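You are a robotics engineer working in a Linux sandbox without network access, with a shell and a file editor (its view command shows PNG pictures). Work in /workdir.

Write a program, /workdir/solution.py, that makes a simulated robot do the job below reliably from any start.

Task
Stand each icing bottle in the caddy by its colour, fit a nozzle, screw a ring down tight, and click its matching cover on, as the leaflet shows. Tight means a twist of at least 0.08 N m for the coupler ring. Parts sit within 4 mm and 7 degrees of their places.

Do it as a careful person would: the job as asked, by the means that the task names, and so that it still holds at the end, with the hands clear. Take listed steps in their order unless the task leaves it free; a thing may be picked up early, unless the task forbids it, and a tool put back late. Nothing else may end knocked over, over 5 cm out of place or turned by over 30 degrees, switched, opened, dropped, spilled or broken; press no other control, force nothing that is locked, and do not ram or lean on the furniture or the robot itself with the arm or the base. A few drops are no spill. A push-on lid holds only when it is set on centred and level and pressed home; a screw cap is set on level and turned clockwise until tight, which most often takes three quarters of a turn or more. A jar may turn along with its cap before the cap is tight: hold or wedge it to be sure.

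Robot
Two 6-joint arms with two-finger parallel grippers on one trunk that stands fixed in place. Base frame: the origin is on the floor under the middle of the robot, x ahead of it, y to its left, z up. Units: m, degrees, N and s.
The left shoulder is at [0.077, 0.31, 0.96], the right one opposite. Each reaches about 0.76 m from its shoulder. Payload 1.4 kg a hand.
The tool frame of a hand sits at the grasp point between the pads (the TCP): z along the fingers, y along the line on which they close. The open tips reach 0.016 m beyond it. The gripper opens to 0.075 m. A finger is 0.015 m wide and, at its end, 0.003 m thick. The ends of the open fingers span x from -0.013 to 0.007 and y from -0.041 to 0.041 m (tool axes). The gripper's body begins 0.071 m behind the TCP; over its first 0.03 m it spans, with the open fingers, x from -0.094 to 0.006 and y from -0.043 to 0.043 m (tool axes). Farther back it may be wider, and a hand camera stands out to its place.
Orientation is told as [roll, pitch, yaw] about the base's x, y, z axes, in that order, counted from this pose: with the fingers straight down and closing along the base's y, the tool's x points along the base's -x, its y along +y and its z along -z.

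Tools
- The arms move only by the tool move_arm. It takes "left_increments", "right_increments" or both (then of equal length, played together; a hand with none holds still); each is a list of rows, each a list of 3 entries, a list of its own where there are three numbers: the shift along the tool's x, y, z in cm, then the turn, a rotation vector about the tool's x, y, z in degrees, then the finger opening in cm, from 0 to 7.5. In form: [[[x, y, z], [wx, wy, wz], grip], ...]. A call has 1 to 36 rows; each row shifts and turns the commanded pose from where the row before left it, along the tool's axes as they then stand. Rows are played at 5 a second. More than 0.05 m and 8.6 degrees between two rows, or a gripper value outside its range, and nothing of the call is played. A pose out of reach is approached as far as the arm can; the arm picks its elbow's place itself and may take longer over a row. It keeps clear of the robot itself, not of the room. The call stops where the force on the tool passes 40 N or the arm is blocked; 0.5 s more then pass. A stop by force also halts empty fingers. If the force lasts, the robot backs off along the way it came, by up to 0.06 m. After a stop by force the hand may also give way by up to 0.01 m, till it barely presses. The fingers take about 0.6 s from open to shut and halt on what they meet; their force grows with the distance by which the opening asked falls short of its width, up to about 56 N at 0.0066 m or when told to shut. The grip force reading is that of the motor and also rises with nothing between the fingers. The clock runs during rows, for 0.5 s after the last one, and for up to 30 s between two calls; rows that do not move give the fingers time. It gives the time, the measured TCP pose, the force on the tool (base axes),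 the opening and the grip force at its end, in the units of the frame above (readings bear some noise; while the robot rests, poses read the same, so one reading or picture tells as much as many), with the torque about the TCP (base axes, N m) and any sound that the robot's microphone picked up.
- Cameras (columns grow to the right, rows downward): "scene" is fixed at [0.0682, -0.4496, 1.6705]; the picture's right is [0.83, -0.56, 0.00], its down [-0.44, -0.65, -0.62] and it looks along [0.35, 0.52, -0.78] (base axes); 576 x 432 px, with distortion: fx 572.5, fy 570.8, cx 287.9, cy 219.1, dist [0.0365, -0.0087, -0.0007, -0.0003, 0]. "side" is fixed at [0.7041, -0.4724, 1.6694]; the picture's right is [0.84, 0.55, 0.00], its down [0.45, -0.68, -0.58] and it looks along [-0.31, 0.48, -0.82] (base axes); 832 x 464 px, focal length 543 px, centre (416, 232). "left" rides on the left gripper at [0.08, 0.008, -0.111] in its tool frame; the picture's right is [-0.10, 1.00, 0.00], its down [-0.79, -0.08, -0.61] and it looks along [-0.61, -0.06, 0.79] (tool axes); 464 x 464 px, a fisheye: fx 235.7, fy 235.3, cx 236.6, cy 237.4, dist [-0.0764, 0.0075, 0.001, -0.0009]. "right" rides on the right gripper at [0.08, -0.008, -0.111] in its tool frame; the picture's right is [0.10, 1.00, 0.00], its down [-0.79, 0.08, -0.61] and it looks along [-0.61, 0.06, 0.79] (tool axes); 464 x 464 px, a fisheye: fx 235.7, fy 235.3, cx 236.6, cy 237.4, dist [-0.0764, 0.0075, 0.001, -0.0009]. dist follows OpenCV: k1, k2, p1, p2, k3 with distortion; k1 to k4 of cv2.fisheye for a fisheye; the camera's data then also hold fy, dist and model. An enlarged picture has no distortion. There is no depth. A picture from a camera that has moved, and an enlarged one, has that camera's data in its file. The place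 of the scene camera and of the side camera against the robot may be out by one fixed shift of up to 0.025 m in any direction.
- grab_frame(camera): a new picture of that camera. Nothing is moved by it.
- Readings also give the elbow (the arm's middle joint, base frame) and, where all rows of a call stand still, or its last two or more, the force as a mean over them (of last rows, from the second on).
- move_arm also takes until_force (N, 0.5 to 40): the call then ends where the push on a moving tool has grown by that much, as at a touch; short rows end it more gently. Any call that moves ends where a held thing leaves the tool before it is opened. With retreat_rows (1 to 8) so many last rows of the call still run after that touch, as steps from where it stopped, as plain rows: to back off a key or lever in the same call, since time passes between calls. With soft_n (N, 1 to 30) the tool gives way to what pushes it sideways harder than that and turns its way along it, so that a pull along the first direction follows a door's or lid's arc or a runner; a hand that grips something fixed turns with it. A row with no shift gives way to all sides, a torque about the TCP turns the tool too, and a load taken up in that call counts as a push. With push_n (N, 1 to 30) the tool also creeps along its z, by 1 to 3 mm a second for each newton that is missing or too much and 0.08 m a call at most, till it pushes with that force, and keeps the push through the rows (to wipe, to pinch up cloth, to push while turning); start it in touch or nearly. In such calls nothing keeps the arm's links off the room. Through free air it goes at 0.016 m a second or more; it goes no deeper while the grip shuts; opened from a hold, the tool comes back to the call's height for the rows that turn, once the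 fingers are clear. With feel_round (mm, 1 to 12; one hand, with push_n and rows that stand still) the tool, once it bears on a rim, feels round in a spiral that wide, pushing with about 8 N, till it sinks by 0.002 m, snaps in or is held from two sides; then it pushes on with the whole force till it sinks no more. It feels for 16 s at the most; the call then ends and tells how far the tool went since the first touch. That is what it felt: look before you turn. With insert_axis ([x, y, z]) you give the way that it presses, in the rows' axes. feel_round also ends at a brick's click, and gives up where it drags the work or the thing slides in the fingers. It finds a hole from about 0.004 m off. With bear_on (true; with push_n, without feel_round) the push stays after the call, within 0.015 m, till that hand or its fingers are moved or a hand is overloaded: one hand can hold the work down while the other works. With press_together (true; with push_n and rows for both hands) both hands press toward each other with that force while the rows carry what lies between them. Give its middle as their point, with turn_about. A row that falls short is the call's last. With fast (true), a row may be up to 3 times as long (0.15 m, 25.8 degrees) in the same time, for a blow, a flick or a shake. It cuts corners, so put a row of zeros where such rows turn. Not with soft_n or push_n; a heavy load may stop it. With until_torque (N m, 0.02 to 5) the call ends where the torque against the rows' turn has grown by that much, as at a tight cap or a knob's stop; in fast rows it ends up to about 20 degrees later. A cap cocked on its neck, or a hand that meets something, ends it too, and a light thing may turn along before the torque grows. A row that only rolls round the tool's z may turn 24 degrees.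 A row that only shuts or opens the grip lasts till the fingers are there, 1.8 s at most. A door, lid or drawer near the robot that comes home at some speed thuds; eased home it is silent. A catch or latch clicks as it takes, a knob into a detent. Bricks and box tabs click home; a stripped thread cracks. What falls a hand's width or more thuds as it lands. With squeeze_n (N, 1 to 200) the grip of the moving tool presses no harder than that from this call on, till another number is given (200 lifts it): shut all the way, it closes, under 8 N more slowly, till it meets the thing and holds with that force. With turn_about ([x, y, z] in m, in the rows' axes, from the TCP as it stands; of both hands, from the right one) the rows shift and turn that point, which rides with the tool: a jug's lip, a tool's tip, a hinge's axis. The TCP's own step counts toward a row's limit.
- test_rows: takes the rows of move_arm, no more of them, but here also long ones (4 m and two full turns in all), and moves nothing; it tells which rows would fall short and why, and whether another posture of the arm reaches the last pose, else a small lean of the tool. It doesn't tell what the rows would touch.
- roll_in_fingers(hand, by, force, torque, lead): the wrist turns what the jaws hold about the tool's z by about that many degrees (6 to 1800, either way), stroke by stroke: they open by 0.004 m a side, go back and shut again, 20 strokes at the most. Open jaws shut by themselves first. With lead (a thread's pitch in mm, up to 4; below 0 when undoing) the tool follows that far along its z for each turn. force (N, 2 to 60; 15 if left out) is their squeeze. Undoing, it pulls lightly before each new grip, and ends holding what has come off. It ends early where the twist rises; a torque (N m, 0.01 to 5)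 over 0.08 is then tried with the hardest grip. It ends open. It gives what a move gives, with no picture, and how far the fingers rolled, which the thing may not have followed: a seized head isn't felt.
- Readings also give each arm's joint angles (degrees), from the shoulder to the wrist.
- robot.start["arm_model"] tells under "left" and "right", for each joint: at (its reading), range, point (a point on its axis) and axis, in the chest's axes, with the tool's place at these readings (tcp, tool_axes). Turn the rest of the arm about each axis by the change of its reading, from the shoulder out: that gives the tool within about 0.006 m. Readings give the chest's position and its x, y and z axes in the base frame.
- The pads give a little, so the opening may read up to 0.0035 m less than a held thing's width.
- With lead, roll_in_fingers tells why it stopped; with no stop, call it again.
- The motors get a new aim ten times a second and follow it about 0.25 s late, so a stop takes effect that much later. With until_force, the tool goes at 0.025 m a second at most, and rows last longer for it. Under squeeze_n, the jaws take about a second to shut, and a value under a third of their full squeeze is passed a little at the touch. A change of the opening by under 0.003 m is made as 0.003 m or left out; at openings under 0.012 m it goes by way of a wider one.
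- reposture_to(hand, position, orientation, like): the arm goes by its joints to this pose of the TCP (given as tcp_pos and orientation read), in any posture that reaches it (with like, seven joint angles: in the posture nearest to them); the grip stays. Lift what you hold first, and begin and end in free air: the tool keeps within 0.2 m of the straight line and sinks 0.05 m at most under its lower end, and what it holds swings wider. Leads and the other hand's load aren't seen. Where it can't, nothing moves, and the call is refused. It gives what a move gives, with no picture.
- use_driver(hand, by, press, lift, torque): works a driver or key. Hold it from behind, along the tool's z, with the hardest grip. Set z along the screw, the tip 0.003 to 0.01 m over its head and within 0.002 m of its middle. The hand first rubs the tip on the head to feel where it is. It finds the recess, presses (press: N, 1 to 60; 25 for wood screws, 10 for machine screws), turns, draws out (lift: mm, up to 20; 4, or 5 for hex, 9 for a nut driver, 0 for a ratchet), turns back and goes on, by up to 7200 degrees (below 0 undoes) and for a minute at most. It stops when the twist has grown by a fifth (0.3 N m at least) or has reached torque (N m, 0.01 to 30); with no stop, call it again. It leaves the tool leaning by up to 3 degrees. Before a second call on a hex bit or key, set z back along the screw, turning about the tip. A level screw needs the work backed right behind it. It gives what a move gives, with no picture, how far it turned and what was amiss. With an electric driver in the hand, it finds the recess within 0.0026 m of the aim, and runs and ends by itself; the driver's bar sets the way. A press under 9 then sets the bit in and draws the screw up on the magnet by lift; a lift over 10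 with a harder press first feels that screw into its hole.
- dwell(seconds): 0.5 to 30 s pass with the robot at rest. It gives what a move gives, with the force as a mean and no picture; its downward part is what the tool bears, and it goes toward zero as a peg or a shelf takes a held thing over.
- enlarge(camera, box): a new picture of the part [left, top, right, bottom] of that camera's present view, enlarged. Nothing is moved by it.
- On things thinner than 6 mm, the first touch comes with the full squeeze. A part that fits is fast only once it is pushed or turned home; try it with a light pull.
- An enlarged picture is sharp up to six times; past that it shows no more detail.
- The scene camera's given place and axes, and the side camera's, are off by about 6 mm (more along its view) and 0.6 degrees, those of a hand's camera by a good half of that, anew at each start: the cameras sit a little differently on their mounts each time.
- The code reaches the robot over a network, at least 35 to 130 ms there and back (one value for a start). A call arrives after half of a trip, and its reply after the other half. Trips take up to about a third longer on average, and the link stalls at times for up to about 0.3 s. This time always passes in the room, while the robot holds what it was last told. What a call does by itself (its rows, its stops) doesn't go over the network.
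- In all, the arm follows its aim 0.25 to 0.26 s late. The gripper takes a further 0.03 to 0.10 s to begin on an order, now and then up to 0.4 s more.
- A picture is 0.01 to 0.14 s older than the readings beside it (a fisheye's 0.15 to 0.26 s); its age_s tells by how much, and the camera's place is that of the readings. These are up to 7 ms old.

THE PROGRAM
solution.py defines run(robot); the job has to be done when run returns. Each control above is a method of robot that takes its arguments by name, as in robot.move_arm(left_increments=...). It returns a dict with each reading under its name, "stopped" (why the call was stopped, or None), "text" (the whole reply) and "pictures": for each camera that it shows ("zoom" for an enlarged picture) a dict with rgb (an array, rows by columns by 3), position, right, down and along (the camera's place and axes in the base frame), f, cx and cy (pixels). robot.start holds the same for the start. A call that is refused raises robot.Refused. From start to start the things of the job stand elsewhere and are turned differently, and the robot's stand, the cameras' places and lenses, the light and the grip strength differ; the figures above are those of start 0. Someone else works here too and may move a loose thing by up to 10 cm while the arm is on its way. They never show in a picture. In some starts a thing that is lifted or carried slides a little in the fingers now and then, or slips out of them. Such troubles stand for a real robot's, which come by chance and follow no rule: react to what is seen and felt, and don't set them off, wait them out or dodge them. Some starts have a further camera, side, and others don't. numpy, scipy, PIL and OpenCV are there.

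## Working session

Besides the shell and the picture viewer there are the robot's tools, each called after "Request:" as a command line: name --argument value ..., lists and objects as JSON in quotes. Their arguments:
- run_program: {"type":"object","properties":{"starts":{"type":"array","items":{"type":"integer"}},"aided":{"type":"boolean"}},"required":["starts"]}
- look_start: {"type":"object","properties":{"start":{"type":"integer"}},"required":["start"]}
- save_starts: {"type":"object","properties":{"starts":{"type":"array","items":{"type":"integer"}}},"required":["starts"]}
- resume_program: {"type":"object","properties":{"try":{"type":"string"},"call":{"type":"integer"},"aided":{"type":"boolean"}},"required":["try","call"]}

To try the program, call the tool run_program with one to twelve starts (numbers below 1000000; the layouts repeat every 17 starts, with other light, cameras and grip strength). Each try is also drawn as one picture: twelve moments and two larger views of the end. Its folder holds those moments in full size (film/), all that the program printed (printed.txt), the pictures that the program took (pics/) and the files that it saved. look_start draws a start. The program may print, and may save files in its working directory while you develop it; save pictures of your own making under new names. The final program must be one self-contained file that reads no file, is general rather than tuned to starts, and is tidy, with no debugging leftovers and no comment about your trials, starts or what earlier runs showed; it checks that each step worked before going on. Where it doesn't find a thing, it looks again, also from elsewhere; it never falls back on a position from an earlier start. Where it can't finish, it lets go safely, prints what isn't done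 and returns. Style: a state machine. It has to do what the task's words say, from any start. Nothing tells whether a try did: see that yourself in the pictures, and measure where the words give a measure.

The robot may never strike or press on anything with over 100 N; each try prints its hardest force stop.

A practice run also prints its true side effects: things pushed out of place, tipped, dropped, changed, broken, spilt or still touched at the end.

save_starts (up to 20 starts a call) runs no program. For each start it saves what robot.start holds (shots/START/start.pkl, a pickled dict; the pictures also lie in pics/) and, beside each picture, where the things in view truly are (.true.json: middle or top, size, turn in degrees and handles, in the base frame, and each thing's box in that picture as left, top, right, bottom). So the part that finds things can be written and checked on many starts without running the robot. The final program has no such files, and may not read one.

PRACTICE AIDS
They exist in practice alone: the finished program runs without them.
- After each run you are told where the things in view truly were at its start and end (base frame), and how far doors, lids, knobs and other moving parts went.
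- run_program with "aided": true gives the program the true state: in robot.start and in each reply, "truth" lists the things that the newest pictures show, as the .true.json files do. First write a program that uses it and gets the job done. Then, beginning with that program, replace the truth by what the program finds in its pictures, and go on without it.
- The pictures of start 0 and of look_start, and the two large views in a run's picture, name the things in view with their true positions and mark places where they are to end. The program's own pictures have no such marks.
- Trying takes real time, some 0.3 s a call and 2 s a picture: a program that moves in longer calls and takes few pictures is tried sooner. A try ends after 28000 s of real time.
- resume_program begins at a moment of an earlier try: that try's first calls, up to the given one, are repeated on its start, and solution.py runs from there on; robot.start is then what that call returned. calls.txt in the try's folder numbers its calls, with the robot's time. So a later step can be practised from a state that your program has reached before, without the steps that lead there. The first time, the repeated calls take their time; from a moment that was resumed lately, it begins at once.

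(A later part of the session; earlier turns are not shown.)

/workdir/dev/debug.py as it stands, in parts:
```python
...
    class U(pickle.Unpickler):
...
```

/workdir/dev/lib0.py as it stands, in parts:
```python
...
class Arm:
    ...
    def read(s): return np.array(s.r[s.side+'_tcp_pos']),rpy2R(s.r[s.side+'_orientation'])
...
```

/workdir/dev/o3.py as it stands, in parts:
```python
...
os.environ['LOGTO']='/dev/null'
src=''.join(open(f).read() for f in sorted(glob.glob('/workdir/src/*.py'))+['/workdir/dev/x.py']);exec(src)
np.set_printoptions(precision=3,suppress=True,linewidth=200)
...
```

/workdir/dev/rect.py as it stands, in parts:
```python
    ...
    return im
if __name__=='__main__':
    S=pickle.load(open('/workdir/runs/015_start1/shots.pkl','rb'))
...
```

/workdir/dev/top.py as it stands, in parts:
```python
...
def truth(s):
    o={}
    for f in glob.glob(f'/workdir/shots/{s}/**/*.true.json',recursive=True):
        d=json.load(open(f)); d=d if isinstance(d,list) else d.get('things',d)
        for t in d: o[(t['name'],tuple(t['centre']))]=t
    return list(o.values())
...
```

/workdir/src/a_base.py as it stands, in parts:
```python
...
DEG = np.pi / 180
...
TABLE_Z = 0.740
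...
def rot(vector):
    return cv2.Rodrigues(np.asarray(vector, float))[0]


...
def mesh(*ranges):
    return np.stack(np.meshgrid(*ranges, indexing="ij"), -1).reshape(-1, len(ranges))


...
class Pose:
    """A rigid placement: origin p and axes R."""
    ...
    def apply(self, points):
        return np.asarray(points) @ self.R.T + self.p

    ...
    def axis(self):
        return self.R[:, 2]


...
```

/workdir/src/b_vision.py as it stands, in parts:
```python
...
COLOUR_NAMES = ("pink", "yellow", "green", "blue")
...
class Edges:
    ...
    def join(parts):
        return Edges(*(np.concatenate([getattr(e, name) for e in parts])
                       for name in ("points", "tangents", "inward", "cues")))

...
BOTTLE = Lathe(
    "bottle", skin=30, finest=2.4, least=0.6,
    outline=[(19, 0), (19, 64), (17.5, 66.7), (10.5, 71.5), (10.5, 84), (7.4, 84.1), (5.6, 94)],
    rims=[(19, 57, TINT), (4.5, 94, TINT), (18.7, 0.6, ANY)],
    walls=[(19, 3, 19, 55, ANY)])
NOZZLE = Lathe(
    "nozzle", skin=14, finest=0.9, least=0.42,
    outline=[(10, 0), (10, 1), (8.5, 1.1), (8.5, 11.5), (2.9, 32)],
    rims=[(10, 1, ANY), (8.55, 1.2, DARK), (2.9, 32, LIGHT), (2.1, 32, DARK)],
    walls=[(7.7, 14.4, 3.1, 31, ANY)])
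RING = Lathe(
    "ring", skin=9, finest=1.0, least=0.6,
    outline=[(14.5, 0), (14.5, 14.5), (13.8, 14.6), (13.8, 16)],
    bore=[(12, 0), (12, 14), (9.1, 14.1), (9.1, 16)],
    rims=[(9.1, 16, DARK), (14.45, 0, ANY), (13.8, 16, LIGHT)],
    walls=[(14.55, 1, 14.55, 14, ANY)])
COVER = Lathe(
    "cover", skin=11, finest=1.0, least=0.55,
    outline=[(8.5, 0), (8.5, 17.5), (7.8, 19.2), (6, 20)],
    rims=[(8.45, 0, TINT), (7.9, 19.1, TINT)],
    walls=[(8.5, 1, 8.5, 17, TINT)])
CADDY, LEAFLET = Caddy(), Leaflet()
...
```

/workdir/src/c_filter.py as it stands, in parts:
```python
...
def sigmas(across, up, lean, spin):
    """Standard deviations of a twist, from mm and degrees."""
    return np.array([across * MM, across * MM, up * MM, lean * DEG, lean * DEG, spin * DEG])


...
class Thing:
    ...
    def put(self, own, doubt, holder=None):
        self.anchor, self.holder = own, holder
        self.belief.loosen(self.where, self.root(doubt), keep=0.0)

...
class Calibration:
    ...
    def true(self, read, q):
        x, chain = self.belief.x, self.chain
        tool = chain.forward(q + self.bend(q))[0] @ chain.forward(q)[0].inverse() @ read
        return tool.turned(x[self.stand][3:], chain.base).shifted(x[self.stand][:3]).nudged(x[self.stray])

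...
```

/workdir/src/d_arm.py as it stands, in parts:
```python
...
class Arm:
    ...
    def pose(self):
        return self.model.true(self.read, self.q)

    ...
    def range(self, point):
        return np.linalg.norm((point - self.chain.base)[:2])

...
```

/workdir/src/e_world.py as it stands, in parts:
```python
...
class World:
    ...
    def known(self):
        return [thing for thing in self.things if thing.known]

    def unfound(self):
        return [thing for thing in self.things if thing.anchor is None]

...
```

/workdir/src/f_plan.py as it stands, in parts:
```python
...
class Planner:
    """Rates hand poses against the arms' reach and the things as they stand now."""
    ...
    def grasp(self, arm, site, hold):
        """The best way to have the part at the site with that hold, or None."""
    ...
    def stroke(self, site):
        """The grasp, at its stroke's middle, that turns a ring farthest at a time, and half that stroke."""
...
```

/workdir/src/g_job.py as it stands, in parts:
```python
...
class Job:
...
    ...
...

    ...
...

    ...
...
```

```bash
            pinch[2] = a[2] + share * (b[2] - a[2])
            poses.append(hand_at(pinch, rot(share * sweep * UP) @ rot(share * twist) @ start.R))
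        return poses

    def route(self, arm, goal):
        """Poses that lift the hand to travelling height and bring it over the goal."""
        hand = hand_points(arm.grip)
        for part in self.world.parts:
            if part.holder is arm:
                rims = [Edges.circle(UP * z, r, ANY, 0.01).points for r, z in part.shape.outline]
                skin = part.own.apply(np.vstack(rims))
                hand = np.vstack([hand[0], skin]), np.r_[hand[1], np.full(len(skin), 3 * MM)]
        for extra, pull in ((0, 0), (0, 0.06), (0.025, 0.03), (0.025, 0.12), (0.06, 0.08)):
            start, end = (pose.shifted(UP * max(TRAVEL_Z + extra - pose.apply(PINCH)[2], 0))
                          for pose in (arm.pose, goal))
            climb = start.p - arm.pose.p
            lift = [arm.pose.shifted(share * climb) for share in (0.35, 0.7, 1.0) if climb[2] > 0.004]
            poses = [self.within_reach(arm, pose) for pose in lift + self.arc(arm, start, end, pull)]
            if all(poses) and all(self.clearance(pose, hand) > 0 for pose in poses[len(lift):]):
                return poses
        raise Trouble(f"there is no clear way for the {arm.side} arm")
E
cat > src/g_job.py <<'E'


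# ---------------------------------------------------------------- the job

class Job:
    """The state machine. Each state is a method that does one step, checks it and returns the next state."""

    PARKS = {"left": [0.25, 0.46, 0.96], "right": [0.25, -0.46, 0.96]}
    OUTLOOKS = (("left", [0.30, 0.33, 0.95], 0, 22), ("left", [0.38, 0.18, 0.96], -10, 30),
                ("right", [0.33, -0.20, 0.95], 15, 24))
    PITCH, THREAD = 2.5 * MM, 900 * DEG
    RING_DOWN = 74 * MM
    MOST_TRIES, MOST_TROUBLES, MOST_SEARCHES = 6, 45, 3

    def __init__(self, robot):
        self.world = World(robot)
        self.arm = self.part = self.grasp = self.spot = self.step = None
        self.parked, self.tries, self.searches, self.turned = set(), Counter(), Counter(), Counter()
        self.troubles, self.hint = 0, None

    def run(self):
        state = self.survey
        while state:
            try:
                state = state()
            except Trouble as trouble:
                print(f"{state.__name__}: {trouble}")
                self.troubles += 1
                self.tries[self.step] += 1
                state = self.recover if self.troubles < self.MOST_TROUBLES else self.finish

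    # ---- what stands where

    def seated(self, shape, colour):
        """The part of that shape that sits on the stack of that colour, or None."""
        if shape is BOTTLE:
            return next((t for t in self.world.parts if t.holder is self.world.caddy and t.colour == colour), None)
        bottle = self.seated(BOTTLE, colour)
        return next((t for t in self.world.parts if bottle and t.holder is bottle and t.shape is shape), None)

    def done(self, shape, colour):
        part = self.seated(shape, colour)
        return part is not None and (part.fast or shape in (BOTTLE, NOZZLE))

    def open_steps(self):
        """The steps of the leaflet's earliest stage that are still to be done and can be."""
        colours = range(4)
        for shape in PARTS:
            steps = [(shape, c) for c in colours if not self.done(shape, c) and self.tries[shape, c] < self.MOST_TRIES]
            if steps:
                return steps
            colours = [c for c in colours if self.done(shape, c)]
        return []

    def seat_of(self, shape, colour):
        """What carries the part of that step, and the part's place on it."""
        if shape is BOTTLE:
            return self.world.caddy, Pose([CADDY.HOLES[colour], 0, CADDY.FLOOR])
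        return self.seated(BOTTLE, colour), Pose(UP * PARTS[shape].seat)

    def seat_site(self, shape, colour):
        carrier, place = self.seat_of(shape, colour)
        if not carrier.known:
            raise Trouble("the caddy is not where it was")
        return Site(shape, carrier.pose @ place, PARTS[shape].entry + 12 * MM)

    def destination(self):
        return self.spot or self.seat_site(*self.step)

    @staticmethod
    def site_of(part):
        if not part.known:
            raise Trouble(f"the {part} is not where it was")
        return Site(part.shape, part.pose, 0.022)

    # ---- moving and looking

    def travel(self, arm, goal):
        """Takes one arm over the goal at travelling height, with the other one out of its way."""
        for other in self.world.arms:
            if other is not arm:
                self.park(other)
        self.parked.discard(arm)
        self.arm = arm
        arm.go(*Planner(self.world).route(arm, goal), rest=1)

    def park(self, arm):
        if arm not in self.parked:
            arm.go(*Planner(self.world).route(arm, hand_at(self.PARKS[arm.side], attitude(0, 8 * DEG))))
            self.parked.add(arm)

    def overlook(self, point):
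        """Puts the nearer hand's camera where it sees that point well."""
        arm = min(self.world.arms, key=lambda arm: arm.range(point) + (0 if arm is self.arm else 0.08))
        reach, yaw = np.clip(arm.range(point) - 0.09, 0.19, 0.46), arm.bearing(point)
        pinch = np.r_[(arm.chain.base + reach * flat(yaw))[:2], TRAVEL_Z + 0.01]
        arm.grip = 0.075
        self.travel(arm, hand_at(pinch, attitude(yaw, np.interp(reach, [0.19, 0.3, 0.46], [5, 22, 30]) * DEG)))
        return arm

    def look(self, point, radius, *needed):
        """An enlarged picture round the point, which has to show the needed things."""
        outcomes = self.world.see_all(self.arm, self.arm.photograph(point, radius))
        for thing in needed:
            if outcomes.get(thing) != SEEN:
                raise Trouble(f"the {thing} is not seen where it should be")
        return outcomes

    def glide(self, pose_at, start, end, step=4 * MM, true_to=None):
        """Moves through pose_at(gap) in small steps. Returns the gap that is left if something is in the way."""
        arm = self.arm
        for gap in np.linspace(start, end, int(np.ceil((start - end) / step - 0.01)) + 1)[1:]:
            if not arm.go(pose_at(gap), step=0.006):
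                return (arm.pose.p - pose_at(0).p) @ unit(pose_at(1).p - pose_at(0).p)
        for _ in range(3 if true_to else 0):
            miss = arm.pose.apply(PINCH) - pose_at(end).apply(PINCH)
            if np.linalg.norm(miss * [1, 1, 0.6]) < true_to or not arm.go(pose_at(end)):
                break
        return None

    def holds(self, part):
        return abs(self.arm.opening - PARTS[part.shape].width + 1.2 * MM) < 3.6 * MM

    def check_hold(self):
        if not self.holds(self.part):
            raise Trouble(f"the {self.part} is not between the fingers")

    # ---- states: finding things and choosing the next step

    def survey(self):
        world = self.world
        for side, pinch, yaw, tilt in self.OUTLOOKS:
            arm = getattr(world, side)
            arm.grip = 0.075
            self.travel(arm, hand_at(pinch, attitude(yaw * DEG, tilt * DEG)))
            picture = arm.photograph()
            world.take_in(arm, picture)
        self.hint = world.small_parts_hint(arm, picture)
        return self.choose

    def likely_place(self, thing):
        """Where to begin looking: where the thing was last, or among its like."""
        if thing.last_place is not None:
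            return thing.last_place
        small = thing.shape in (NOZZLE, RING, COVER)
        alike = [t.pose.p for t in self.world.known() if (t.shape in (NOZZLE, RING, COVER)) == small]
        if alike:
            return np.mean(alike, 0)
        return self.hint if small and self.hint is not None else WORK_AREA.mean(0) * [1, 0]

    def sought(self):
        return [thing for thing in self.world.unfound() if self.searches[thing] < self.MOST_SEARCHES]

    def search(self):
        """Looks the table over, patch by patch, outwards from where the thing is likely to be."""
        world, thing = self.world, self.sought()[0]
        self.searches[thing] += 1
        centre = np.r_[self.likely_place(thing)[:2], TRAY_Z]
        shifts = mesh(np.arange(-4, 5), np.arange(-8, 9), [0]) * 0.14 @ rot(self.searches[thing] * 0.5 * UP)
        patches = [centre + shift for shift in sorted(shifts, key=np.linalg.norm)]
        for patch in filter(world.near_table, patches):
            arm = self.overlook(patch)
            world.take_in(arm, arm.photograph())
            if thing.shape in (NOZZLE, RING, COVER):
                world.take_in(arm, arm.photograph(patch, 0.125))
            if thing.anchor is not None:
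                self.searches[thing] = 0
                break
        return self.choose

    def choose(self):
        self.step = self.part = self.spot = None
        if self.sought():
            return self.search
        steps = self.open_steps()
        if not steps or not self.world.caddy.known:
            return self.finish
        for self.step in steps:
            self.part = self.seated(*self.step)
            if self.part:
                return self.screw if self.part.shape is RING else self.press_on_top
        planner, right = Planner(self.world), self.world.right
        targets = {step: self.seat_site(*step) for step in steps}
        sources = {t: self.site_of(t) for t in self.world.known() if t.shape is steps[0][0] and not t.holder}
        pairs = [(step, part) for step in steps for part in sources if part.colour in (None, step[1])]
        pairs.sort(key=lambda pair: (self.tries[pair[0]], -right.range(targets[pair[0]].foot.p),
                                     -right.range(pair[1].pose.p)))
        for self.step, self.part in pairs:
            self.grasp = planner.direct(sources[self.part], targets[self.step])
            if self.grasp:
                return self.fetch
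        for self.step, self.part in pairs:
            self.grasp, self.spot = planner.relay(sources[self.part], targets[self.step])
            if self.grasp:
                return self.fetch
        self.step, self.part = steps[0], None
        raise Trouble(f"there is no way to bring a {steps[0][0].name} to its place")

    # ---- states: bringing a part

    def reach_for(self):
        """Brings the open fingers round the part, looking three times on the way."""
        part, grasp, world = self.part, self.grasp, self.world
        arm, shape, planned = grasp.arm, part.shape, part.pose.p
        arm.grip = PARTS[shape].opening
        self.travel(arm, self.site_of(part).standoff(grasp.hold, grasp.yaw))
        whole = shape is BOTTLE or part.holder
        world.take_in(arm, arm.photograph() if whole else arm.photograph(part.middle, 0.075))
        site = self.site_of(part)
        if np.linalg.norm(site.foot.p - planned) > 0.02 or not Planner(world).rate_yaw(arm, site, grasp.hold, grasp.yaw):
            raise Trouble(f"things have moved round the {part}")
        if not arm.go(site.standoff(grasp.hold, grasp.yaw), step=0.02, rest=1):
            raise Trouble(f"something is in the way over the {part}")

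        def pose_at(gap):
            return self.site_of(part).tool(grasp.hold, grasp.yaw) @ Pose([0, 0, -gap])

        radius, gap = min(shape.span + 0.02, 0.06), np.linalg.norm(arm.pose.p - pose_at(0).p)
        self.look(part.middle, radius, part)
        left = self.glide(pose_at, gap, 5 * MM, step=9 * MM)
        if left is None:
            self.look(part.middle, radius, part)
            left = self.glide(pose_at, 5 * MM, 0, step=3 * MM, true_to=0.9 * MM)
        if left is not None:
            raise Trouble(f"the fingers are held up at the {part}")

    def fetch(self):
        self.reach_for()
        arm, part = self.arm, self.part
        hold = squared(arm.pose.inverse() @ part.pose)
        arm.set_grip(0, squeeze_n=PARTS[part.shape].squeeze)
        self.check_hold()
        centred = Pose(hold.p * [1, 0, 1], turn_onto(hold.axis, hold.axis * [1, 0, 1]) @ hold.R)
        part.put(centred, self.world.IN_HAND, arm)
        arm.go(arm.pose.shifted(UP * 0.022), step=0.008, rest=1)
        self.check_hold()
        self.look(part.middle, min(part.shape.span + 0.012, 0.06), part)
        return self.carry

    def carry(self):
        arm, part, site = self.arm, self.part, self.destination()
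        self.grasp = Planner(self.world).grasp(arm, site, part.own)
        if self.grasp is None:
            self.spot = Planner(self.world).resting_place(arm, part)
            if self.spot is None:
                raise Trouble(f"the {part} cannot be set down as it is held")
            return self.carry
        self.travel(arm, site.tool(part.own, self.grasp.yaw).shifted(site.rise * UP))
        self.check_hold()
        self.world.take_in(arm, arm.photograph())
        moved = np.linalg.norm(self.destination().foot.p - site.foot.p) > 0.015
        if moved or not Planner(self.world).rate_yaw(arm, self.destination(), part.own, self.grasp.yaw):
            raise Trouble(f"things have moved where the {part} is to go")
        return self.lower

    def lower(self):
        """Lines the held part up with its place by sight and lowers it till it rests there."""
        arm, part = self.arm, self.part
        entry, needed = 0, [part]
        if not self.spot:
            entry, needed = PARTS[part.shape].entry, [part, self.seat_of(*self.step)[0]]

        def pose_at(gap):
            return self.destination().tool(part.own, self.grasp.yaw).shifted(gap * UP)

        gap, left = entry + 12 * MM, None
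        if not arm.go(pose_at(gap + 3 * MM), pose_at(gap), step=0.015, rest=1):
            raise Trouble(f"something is in the way under the {part}")
        for stop in [entry + 3 * MM] + [16 * MM] * (entry > 30 * MM) + [-1 * MM]:
            self.check_hold()
            low, high = self.destination().foot.p - UP * 0.02, part.pose.apply(UP * min(part.shape.height, 0.06))
            self.look((low + high) / 2, np.linalg.norm(high - low) / 2 + 0.022, *needed)
            needed = needed[:1]
            if gap < entry + 5 * MM and gap > entry:
                left = self.glide(pose_at, gap, gap - 1.5 * MM, true_to=0.6 * MM)
                gap -= 1.5 * MM
            left = self.glide(pose_at, gap, stop, step=3.5 * MM) if left is None else left
            gap = stop
            if left is not None:
                break
        if left is not None and left > 3 * MM:
            raise Trouble(f"the {part} is held up {left / MM:.0f} mm over its place")
        return self.press if part.shape is COVER and not self.spot else self.release

    def release(self):
        arm, part, site = self.arm, self.part, self.destination()
        hold = part.own
        arm.set_grip(PARTS[part.shape].opening)
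        if self.spot:
            part.put(site.foot, sigmas(2.5, 0.5, 0.5, 0))
        else:
            carrier, place = self.seat_of(*self.step)
            self.world.caddy.loosen(sigmas(0.7, 0, 0, 0.3))
            carrier.loosen(sigmas(0.7, 0, 0.2, 0))
            part.put(place, sigmas(1.3, 1.5, 2.5, 0), carrier)
        arm.go(arm.pose @ Pose([0, 0, -0.006]), site.standoff(hold, self.grasp.yaw), step=0.012, rest=1)
        return self.inspect

    def inspect(self):
        """Checks that the part stands at its place."""
        part = self.part
        centre = part.middle if self.spot else part.pose.p + UP * (0.035 if part.shape is BOTTLE else -0.004)
        outcomes = self.look(centre, 0.062 if part.shape is BOTTLE else 0.045)
        if outcomes.get(part) != SEEN:
            part.lose()
            raise Trouble(f"the {part} is not seen where it was set down")
        if not self.spot:
            carrier, place = self.seat_of(*self.step)
            miss = part.own.p - place.p
            if np.linalg.norm(miss[:2]) > 3.2 * MM or abs(miss[2]) > 3 * MM or part.own.axis[2] < np.cos(5.5 * DEG):
                part.fast = False
                part.put(part.pose, sigmas(1.5, 1.5, 2, 0))
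                raise Trouble(f"the {part} does not sit right")
            part.put(Pose(np.r_[part.own.p[:2], place.p[2]]), sigmas(0.5, 0.3, 0.4, 0), carrier)
        return self.choose

    # ---- states: fastening

    def bear(self, rest, force, asked):
        """Presses down from that reading till the force is felt. Returns what had to be asked for."""
        arm = self.arm
        for _ in range(3):
            stop = arm.play([arm.pressing(rest, asked)], step=0.007, rest=1)
            if stop:
                raise Trouble(f"the {arm.side} arm stopped: {stop}")
            short = force - arm.value("force")[2]
            if short < 2.0:
                break
            asked += short
        return asked

    def press(self):
        """Pushes the held cover down, ever harder, till it clicks."""
        arm, link = self.arm, self.world.link
        rest, link.heard = arm.command, ""
        for asked in np.arange(8, 50, 4):
            stop = arm.play([arm.pressing(rest, asked)], step=0.004, rest=1)
            if stop or "snap" in link.heard or arm.value("force")[2] > 24:
                break
        self.part.fast = "snap" in link.heard
        arm.play([rest], step=0.007, rest=1)
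        return self.release

    def press_on_top(self):
        raise Trouble("not written yet")

    def swing(self, start, end):
        """True tool poses that turn the hand about the ring from one yaw to another."""
        site, count = self.site_of(self.part), int(abs(end - start) / (7.6 * DEG)) + 1
        return [site.tool(self.grasp.hold, yaw) for yaw in np.linspace(start, end, count + 1)[1:]]

    def twist(self, angle, force, asked, **options):
        """One stroke: grips the ring, bears down, turns it clockwise and lets go.

        Returns how far the hand turned, whether the torque stopped it, and the push that had to be asked for.
        """
        arm, ring = self.arm, self.part
        arm.set_grip(0, squeeze_n=200 if force > 15 else 28)
        self.check_hold()
        start, centre = arm.pose, ring.middle
        sink = min(self.PITCH * angle / (2 * np.pi), max(ring.own.p[2] - self.RING_DOWN, 0))
        shares = np.linspace(0, 1, int(angle / (7 * DEG)) + 2)
        path = arm.readings_for([start.turned(-s * angle * UP, centre).shifted(-s * sink * UP) for s in shares])
        asked = self.bear(path[0], force, asked)
        stop = arm.play([arm.pressing(read, asked) for read in path[1:]], **options)
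        if stop and "torque" not in stop:
            raise Trouble(f"the {arm.side} arm stopped: {stop}")
        turned = -rotvec(arm.pose.R @ start.R.T)[2]
        arm.play([arm.read if stop else path[-1]], step=0.009)
        arm.set_grip(PARTS[RING].width + 11 * MM)
        ring.anchor = ring.anchor.shifted(-UP * sink * turned / angle)
        ring.loosen(sigmas(0.05, 0.3, 0.1, 0))
        ring.holder.loosen(sigmas(0.6, 0, 0.1, 0))
        self.world.caddy.loosen(sigmas(0.5, 0, 0, 0.15))
        return turned, stop is not None, asked

    def screw(self):
        """Runs the ring down its thread, then turns it till it resists, bearing down so that the bottle stays."""
        ring = self.part
        self.grasp, first, last = Planner(self.world).stroke(self.site_of(ring))
        if self.grasp is None or first - last < 14 * DEG:
            raise Trouble("no hand can turn the ring")
        self.reach_for()
        arm, yaw, asked, stops, strokes = self.arm, self.grasp.yaw, {}, 0, 0
        while stops < 3:
            if self.turned[ring] > 2.2 * self.THREAD:
                self.turned[ring] = self.THREAD
                raise Trouble("the ring does not come tight")
            arm.go(*self.swing(yaw, first))
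            if strokes % 2:
                self.look(ring.pose.p, 0.04)
            self.glide(lambda gap: self.site_of(ring).tool(self.grasp.hold, first), 0, 0, true_to=1.0 * MM)
            force, options = 12, {}
            if self.turned[ring] > self.THREAD - 70 * DEG:
                force, options = 23, {"until_torque": 0.12 if stops < 2 else 0.26}
            angle = first - last if stops < 2 else min(first - last, 45 * DEG)
            turned, stopped, asked[force] = self.twist(angle, force, asked.get(force, force), **options)
            stops = stops + 1 if stopped or stops == 2 else 0
            self.turned[ring] += turned
            yaw, strokes = first - turned, strokes + 1
        arm.go(*self.swing(yaw, self.grasp.yaw))
        arm.grip = PARTS[RING].opening
        arm.go(self.site_of(ring).standoff(self.grasp.hold, self.grasp.yaw), step=0.012, rest=1)
        ring.loosen(sigmas(0.3, 1.5, 2, 0))
        self.look(ring.pose.p, 0.045, ring)
        if ring.own.p[2] > self.RING_DOWN + 2 * MM or ring.own.axis[2] < np.cos(5.5 * DEG):
            raise Trouble("the ring resists before it is down")
        ring.fast = True
        return self.choose

    # ---- states: trouble and the end

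    def recover(self):
        """Gets the hand out of whatever went wrong, with the part if it still has it."""
        arm, part = self.arm, self.part
        arm.play([arm.read], step=0.008)
        if part and part.holder is arm:
            if self.holds(part):
                part.loosen(self.world.SLIDE)
                if self.tries[self.step] >= self.MOST_TRIES - 2 and not self.spot:
                    self.spot = Planner(self.world).resting_place(arm, part)
                if self.tries[self.step] < self.MOST_TRIES + 2:
                    return self.carry
            part.lose()
        elif part and part.known and not part.holder:
            part.loosen(sigmas(2, 0.5, 0.5, 0))
        if arm.grip < 0.01:
            arm.set_grip(min(max(arm.opening + 15 * MM, 0.035), 0.075))
        return self.choose

    def finish(self):
        for arm in sorted(self.world.arms, key=lambda arm: arm is not self.arm):
            try:
                self.park(arm)
            except Trouble as trouble:
                print(f"finish: {trouble}")
        undone = [f"{shape.name} of the {COLOUR_NAMES[c]} stack" for shape in PARTS for c in range(4)
                  if not self.done(shape, c)]
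        print("Not done: " + ", ".join(undone) if undone else "All four bottles are fitted.")
        return None


def run(robot):
    Job(robot).run()
E
python3 - <<'E'
p='/workdir/src/a_base.py';s=open(p).read()
s=s.replace('import numpy as np\nimport cv2\n','from collections import Counter\n\nimport cv2\nimport numpy as np\n');open(p,'w').write(s)
p='/workdir/src/e_world.py';s=open(p).read()
s=s.replace('''    def free_spots(self):''','''    def near_table(self, point):
        """Whether the table is known to reach near that point, or might for all that is known."""
        cells = self.cells[self.wood] if self.wood.any() else self.cells.reshape(-1, 3)
        return (np.linalg.norm(cells - point, axis=1) < 0.09).sum() > 15

    def free_spots(self):''');open(p,'w').write(s)
E
cat > dev/debug.py <<'E'


# ---- development hooks
import builtins, pickle, time, os
np.set_printoptions(precision=4, suppress=True, linewidth=200)
_LOG = open(os.environ.get('LOGTO', 'log.txt'), 'a')
_N = [0]; _REC = []; _TRUTH = [None]; _T0 = time.time()
def log(*a): builtins.print(*a, file=_LOG, flush=True)
def print(*a): log('PRINT', *a); builtins.print(*a)
def mm(v): return (np.asarray(v) * 1e3).round(1).tolist()
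def dg(v): return (np.asarray(v) / DEG).round(1).tolist()
_call = Link.call
def _logged(self, control, **k):
    r = _call(self, control, **k); _N[0] += 1
    if control in ('grab_frame', 'enlarge'):
        _TRUTH[0] = r.get('truth'); return r
    for a in self.arms:
        if a.side + '_increments' in k or k.get('hand') == a.side:
            extra = [l for l in r['text'].split('\n') if not l.startswith(('left_', 'right_', 'clock', 'chest', 'left joints', 'right joints'))]
            a._line = (f"#{_N[0]} t{r['clock']} {a.side[0]} n{len(k.get(a.side + '_increments', []))}", {x: y for x, y in k.items() if 'increments' not in x} or '', mm(a.pose.apply(PINCH)), 'F', r[a.side + '_force'], 'T', r[a.side + '_wrist_torque'], 'o', round(a.opening * 1e3, 1), r[a.side + '_gripper_force'], r['stopped'] or '', extra or '')
    return r
Link.call = _logged
_play = Arm.play
def _played(self, path, *a, **k):
    self._line = (); out = _play(self, path, *a, **k)
    log(*self._line, 'lag', mm(self.read.p - self.command.p))
    _REC.append((_N[0], self.side, self.q.copy(), self.command.p, self.command.R, self.read.p, self.read.R, self.value('force'), self.value('wrist_torque')))
    return out
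Arm.play = _played
_update = Belief.update
def _updated(self, H, fit, floor): _update(self, H, fit, floor)
_fit = View.fit; _FITS = []
def _fitted(self, shape, pose, spread):
    f = _fit(self, shape, pose, spread); _FITS.append((self, f)); return f
View.fit = _fitted
_photo = Arm.photograph
def _photographed(self, *a):
    pic = _photo(self, *a); _flush(); pic.n = _N[0]; pic.draw = (255 * (pic.rgb[..., ::-1] / 255.) ** .7).astype(np.uint8).copy(); _PIC.append(pic); return pic
Arm.photograph = _photographed
_PIC = []
def _flush():
    while _PIC:
        pic = _PIC.pop(); os.makedirs('dbg', exist_ok=True); cv2.imwrite(f'dbg/{pic.n:04d}.jpg', pic.draw[::-1, ::-1], [1, 90])
_see = World.see
def _seen(self, arm, picture, thing):
    del _FITS[:]; out = _see(self, arm, picture, thing)
    fits = [(v, f) for v, f in _FITS if f]
    if fits and hasattr(picture, 'draw'):
        v, f = fits[0]; best = max(fits, key=lambda x: x[1].quality)[1]
        if out != HIDDEN or thing.in_hand:
            p = thing.pose; e = ''
            if _TRUTH[0] and out == SEEN:
                c = [t for t in _TRUTH[0] if t['name'].endswith(thing.shape.name) or thing.shape is COVER and 'cover' in t['name']]
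                c = [np.r_[t['centre'][:2], t['foot_top_z'][0]] - np.r_[thing.middle[:2], p.p[2]] for t in c]
                c = min(c, key=np.linalg.norm, default=None)
                if c is not None and np.linalg.norm(c) < .03: e = f'ERR{(-c * 1e3).round().astype(int).tolist()}'
            log(f"   see#{picture.n} {thing}{'*' if thing.in_hand else ''} q" + '/'.join(f'{x.quality:.2f}' for _, x in fits), f"sh{f.share:.2f} n{f.count} d", mm(f.twist[:3]), dg(np.linalg.norm(f.twist[3:])), 'own', mm(thing.own.p), 'lean', dg(angle_between(p.axis, UP)), e, '' if out == SEEN else out.upper())
        for u in v.outline(thing.shape, (f if out == SEEN and len(fits) == 1 else best).pose, 5)[1]:
            x, y = np.round(u).astype(int); picture.draw[y, x] = {SEEN: (0, 255, 0), HIDDEN: (255, 255, 0), MISSING: (0, 0, 255)}[out]
    return out
World.see = _seen
def _wrap(name):
    inner = getattr(Job, name)
    def state(self):
        if os.environ.get('CK', '1') == '1' and name in ('choose', 'lower', 'screw', 'search', 'recover'): save(self, name)
        g = self.grasp
        log(f'== {name} real{time.time() - _T0:.0f}', self.step and (self.step[0].name, COLOUR_NAMES[self.step[1]]), self.part or '',
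            (g.arm.side, 'tilt', dg(np.arctan2(-g.hold.axis[0], -g.hold.axis[2])), 'yaw', dg(g.yaw), round(g.score, 2)) if g and name in ('fetch', 'lower') else '', self.spot and ('SPOT', mm(self.spot.foot.p)) or '')
        if STOP(self, name): _flush(); pickle.dump(_REC, open('rec.pkl', 'wb')); return None
        try: return inner(self)
        finally:
            _flush()
            if name == 'finish': pickle.dump(_REC, open('rec.pkl', 'wb'))
    state.__name__ = name; setattr(Job, name, state)
for _n in ('survey', 'search', 'choose', 'fetch', 'carry', 'lower', 'release', 'inspect', 'press', 'press_on_top', 'screw', 'recover', 'finish', 'review', 'set_upright', 'unscrew'):
    if hasattr(Job, _n): _wrap(_n)
def STOP(job, name): return False
class _P(pickle.Pickler):
    def persistent_id(s, o):
        if isinstance(o, type) and globals().get(o.__name__) is o: return 'g:' + o.__name__
        if isinstance(o, (Lathe, Block)): return 'g:' + o.name.upper()
        if o is s.robot: return 'robot'
def save(job, name):
    os.makedirs('ck', exist_ok=True); link = job.world.link; state = link.state
    link.state = {k: v for k, v in state.items() if k != 'pictures'}
    for a in job.world.arms: a.lens.soft = a.lens.rgb = a.lens.classes = None
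    with open(f'ck/{_N[0]:04d}_{name}.ck', 'wb') as f:
        p = _P(f); p.robot = link.robot; p.dump((job, _N[0]))
    link.state = state
def load(robot, path):
    class U(pickle.Unpickler):
        def persistent_load(s, i): return robot if i == 'robot' else globals()[i[2:]]
    job, _N[0] = U(open(path, 'rb')).load(); return job
def resume(robot, path):
    job = load(robot, path); job.survey = getattr(job, path.split('/')[-1][5:-3]); job.run()
E
cat > dev/stop.py <<'E'
def STOP(job, name): return job.troubles > 3 or (name == 'fetch' and job.step[0] is NOZZLE)
E
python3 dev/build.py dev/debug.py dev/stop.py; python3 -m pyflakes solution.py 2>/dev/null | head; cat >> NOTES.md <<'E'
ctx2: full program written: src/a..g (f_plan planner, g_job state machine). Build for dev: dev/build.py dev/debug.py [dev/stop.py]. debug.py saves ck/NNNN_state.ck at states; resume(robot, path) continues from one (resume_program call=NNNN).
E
```

```text
1954 lines
```

```bash
cd /workdir; cat > dev/o4.py <<'E'
import os,sys,glob,pickle,time,json
os.environ['OMP_NUM_THREADS']='1'
exec(''.join(open(f).read() for f in sorted(glob.glob('/workdir/src/*.py'))))
class Fake: Refused=KeyError
def make(s):
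    f=Fake();f.start=pickle.load(open(f'/workdir/shots/{s}/start.pkl','rb'));J=Job(f);W=J.world;T={}
    for p in glob.glob(f'/workdir/shots/{s}/**/*.true.json',recursive=True):
        d=json.load(open(p));d=d if isinstance(d,list) else d.get('things',d)
        for t in d: T[t['name'],tuple(t['centre'])]=t
    for t in T.values():
        sh={'caddy':CADDY,'bottle':BOTTLE,'nozzle':NOZZLE,'ring':RING,'cover':COVER}[t['name'].split()[-1]];w=t['name'].split()[0]
        th=next(x for x in W.unfound() if x.shape is sh and (x.colour is None or COLOUR_NAMES[x.colour]==w))
        th.put(Pose(np.r_[t['centre'][:2],t['foot_top_z'][0]],rot([0,0,t['yaw']*DEG])),sigmas(1,1,0,0))
    R=[t.pose.p for t in W.known() if t.shape is RING];N=[t.pose.p for t in W.known() if t.shape is NOZZLE];d=np.mean(R,0)-np.mean(N,0)
    for th in W.unfound():
        if th.shape is COVER:
            th.put(Pose(next(r+d for r in R if all(np.linalg.norm(r+d-c.pose.p)>.02 for c in W.known()))),sigmas(1,1,0,0))
    c=W.caddy.pose;ends=c.apply(mesh([-.133,.133],[-.04,.04],[0]));W.leaflet.put(Pose([ends[:,0].max()+.01,c.p[1]+.04,TABLE_Z]),sigmas(1,1,0,0))
    C=W.cells;lo=min(t.pose.p[0] for t in W.known());m=np.mean(R,0)
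    W.wood=(C[...,0]>lo-.05)&(C[...,0]<lo+.45)&(C[...,1]<.35)&(C[...,1]>m[1]-.08)&~((abs(C[...,0]-m[0])<.11)&(abs(C[...,1]-m[1])<.08))
    return J,W
if __name__=='__main__':
  for s in map(int,sys.argv[1:]):
    J,W=make(s);o=f'{s} unf{len(W.unfound())}:';J.sought=lambda:[];t0=time.time()
    tl=lambda g:g.arm.side[0]+str(round(np.arctan2(-g.hold.axis[0],-g.hold.axis[2])/DEG))
    for _ in range(60):
        try: st=J.choose()
        except Trouble as e: o+=f' [{e}]';J.tries[J.step]+=6;continue
        if st==J.finish: break
        if st==J.screw:
            g,a,b=Planner(W).stroke(J.site_of(J.part));o+=f'({tl(g) if g else None}:{(a-b)/DEG:.0f})';J.part.fast=True;continue
        o+=f' {J.part.shape.name[0].upper()}{tl(J.grasp)}/{J.grasp.score:.1f}'
        if J.spot: J.part.put(J.spot.foot,sigmas(1,1,0,0));o+='>'
        else:
            c,p=J.seat_of(*J.step);J.part.put(p,sigmas(1,1,0,0),c);J.part.fast=J.part.shape is COVER
    print(o,f'{time.time()-t0:.0f}s',flush=True)
E
(python3 dev/o4.py 0 1 2 3 4 5 6 7 8 > /tmp/a.txt 2>&1 & python3 dev/o4.py 9 10 11 12 13 14 15 16 > /tmp/b.txt 2>&1; wait); cat /tmp/a.txt /tmp/b.txt
```

```text
0 unf0: Bl16/2.4 Bl16/2.4 Bl16/2.4 Bl16/2.4 Nl42/1.9 Nr42/1.6 Nl31/2.2 Nr16/2.4 Rl42/1.9(l16:120) Rr42/1.8(l8:120) Rr31/2.2(l8:120) Rr16/2.4(l16:120) Cr42/1.9 Cr31/2.2 Cr16/2.4 Cr16/2.0> Cl31/1.9 25s
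1 unf0: Bl8/2.3 Bl8/2.3 Bl0/1.9 Bl16/2.4 Nl24/2.3 Nl16/2.4 Nl16/2.4 Nl16/2.4 Rl31/2.2(l8:120) Rl24/2.3(l8:120) Rl16/2.4(l8:120) Rl16/2.4(l8:120) Cl31/2.2 Cl16/2.4 Cr16/2.4 Cl24/2.3 14s
2 unf0: Bl16/2.4 Bl16/2.4 Bl16/2.4 Bl24/2.1 Nl37/2.1 Nl31/2.2 Nr37/2.0 Nl31/2.2 Rl42/1.6(l8:120) Rl37/2.1(l16:120) Rr37/2.1(l24:120) Rr31/2.2(l31:105) Cr37/2.1 Cr31/2.2 Cr16/2.0> Cl16/2.4 Cr16/2.0> Cl16/2.4 32s
3 unf0: Bl16/2.4 Bl16/2.4 Bl16/2.4 Bl24/2.3 Nr37/2.1 Nr31/2.2 Nr24/2.3 Nr16/2.4 Rr37/2.1(l8:120) Rr31/2.2(l8:120) Rr24/2.3(l16:120) Rr24/2.3(r16:120) Cr37/2.1 Cl42/2.1 Cr24/2.3 Cr24/2.3 17s
4 unf0: Bl16/2.4 Bl16/2.4 Br31/2.2 Bl42/1.7 Nr31/2.2 Nr24/2.3 Nr16/2.4 Nr16/2.2 Rr37/2.1(l8:120) Rr24/2.3(l16:120) Rr24/2.3(r16:120) Rl37/2.1(r16:120) Cr37/2.1 Cl42/2.1 Cr24/2.3 Cr16/2.4 18s
5 unf0: Bl16/2.4 Bl16/2.4 Bl16/2.4 [there is no way to bring a bottle to its place] Nl31/2.2 Nl24/2.3 Nl16/2.4 Rl37/2.1(l8:120) Rl31/2.2(l8:120) Rl16/2.4(l16:120) Cl31/2.1 Cl16/2.4 Cl42/2.1 13s
6 unf0: Bl31/2.2 Br42/2.0 Br31/2.2 Bl24/2.0> Br31/2.2 Nr42/1.8 Nr37/2.1 Nr31/2.1 Nr31/2.2 Rr42/1.5(l42:105) Rr42/2.1(r42:75) Rr37/2.1(r42:105) Rr31/2.2(r37:105) Cr42/1.4 Cr42/2.1 Cr37/2.1 Cr31/2.2 22s
7 unf0: Bl16/2.4 Bl16/2.4 Br31/2.2 Bl24/2.3 Nr37/2.1 Nr24/2.2 Nl24/2.3 Nr16/2.4 Rr37/2.1(l8:120) Rr31/2.2(l8:120) Rr24/2.3(l16:120) Rr16/2.4(r16:120) Cr37/2.1 Cl37/2.1 Cr24/2.3 Cr16/2.4 17s
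8 unf0: Bl16/2.4 Bl16/2.4 Bl16/2.4 Bl24/2.3 Nr31/2.2 Nr16/2.4 Nr16/2.4 Nl31/2.2 Rr31/2.2(l8:120) Rr16/2.3(l8:120) Rr16/2.4(r8:120) Rl37/2.1(r8:120) Cr31/2.2 Cr16/1.8 Cr16/2.4 Cr16/2.4 15s
9 unf0: Bl16/2.4 Bl16/2.4 Bl16/2.3 Bl31/2.1 Nl37/2.0 Nl31/2.2 Nl24/2.3 Nl24/2.3 Rl37/2.0(l8:120) Rr42/1.7(l16:120) Rl31/2.2(l16:120) Rl24/2.3(l24:105) Cl31/2.2 Cr31/2.2 Cr24/2.3 Cr16/2.0> Cl16/2.4 23s
10 unf0: Bl16/2.4 Bl16/2.3 Bl16/2.4 Bl24/2.0 Nl37/2.0 Nr42/1.6 Nl31/2.2 Nl31/2.2 Rl42/1.7(l8:120) Rr42/1.8(l16:120) Rr37/2.1(l24:120) Rl31/2.2(r31:105) Cl37/2.1 Cr37/2.1 Cr31/2.2 Cr16/2.0> Cl16/2.4 25s
11 unf0: Bl16/2.4 Bl16/2.4 Bl16/2.3 Bl16/2.2 Nl24/2.3 Nl16/2.4 Nl16/2.4 Nl24/2.3 Rl31/2.2(l8:120) Rl24/2.3(l8:120) Rl16/2.4(l16:120) Rl24/2.3(l24:120) Cl31/2.2 Cl24/2.3 Cr31/2.2 Cr24/2.3 17s
12 unf0: Bl16/2.4 Bl16/2.4 Br16/2.4 Bl16/2.1 Nl31/2.2 Nl24/2.3 Nl16/2.4 Nl16/2.4 Rr31/2.2(l8:120) Rr24/2.3(l8:120) Rr16/2.4(l8:120) Rr16/2.4(r8:120) Cr31/2.2 Cl31/2.2 Cr16/2.4 Cr16/2.4 14s
13 unf0: Bl16/2.4 Bl16/2.4 Bl16/2.4 Bl31/2.2 Nr16/2.4 Nr16/2.4 Nr16/2.4 Nr8/2.3 Rr16/2.4(l8:120) Rr16/2.4(l8:120) Rr16/2.4(r8:120) Rr8/2.3(r8:120) Cr16/2.4 Cr8/2.3 Cr16/2.4 Cr16/2.4 12s
14 unf0: Bl16/2.4 Bl16/2.4 Bl16/2.4 Bl37/1.7 Nr37/2.1 Nr24/2.3 Nr24/2.3 Nl31/2.2 Rr37/2.1(l8:120) Rr31/2.2(l8:120) Rr24/2.3(r16:105) Rl37/2.1(r16:120) Cr37/2.1 Cr31/1.8 Cr24/2.3 Cr16/2.4 17s
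15 unf0: Bl16/2.4 Bl16/2.4 Bl16/2.2 Bl24/2.0 Nl31/2.2 Nl31/2.2 Nl24/2.3 Nr16/2.4 Rr42/1.9(l8:120) Rr31/2.2(l16:120) Rr24/2.3(l24:120) Rr16/2.4(r16:120) Cr42/2.1 Cl42/2.1 Cr24/2.3 Cr16/2.4 18s
16 unf0: Bl31/1.6 Bl16/2.4 Bl16/2.4 Bl8/2.3 Nr31/2.2 Nr16/2.4 Nl16/2.4 Nl16/2.4 Rr31/2.2(l8:120) Rr16/2.4(l8:120) Rr16/2.4(l8:120) Rl16/2.4(l8:120) Cl31/2.2 Cr16/2.4 Cl24/2.3 Cr16/2.4 14s
```

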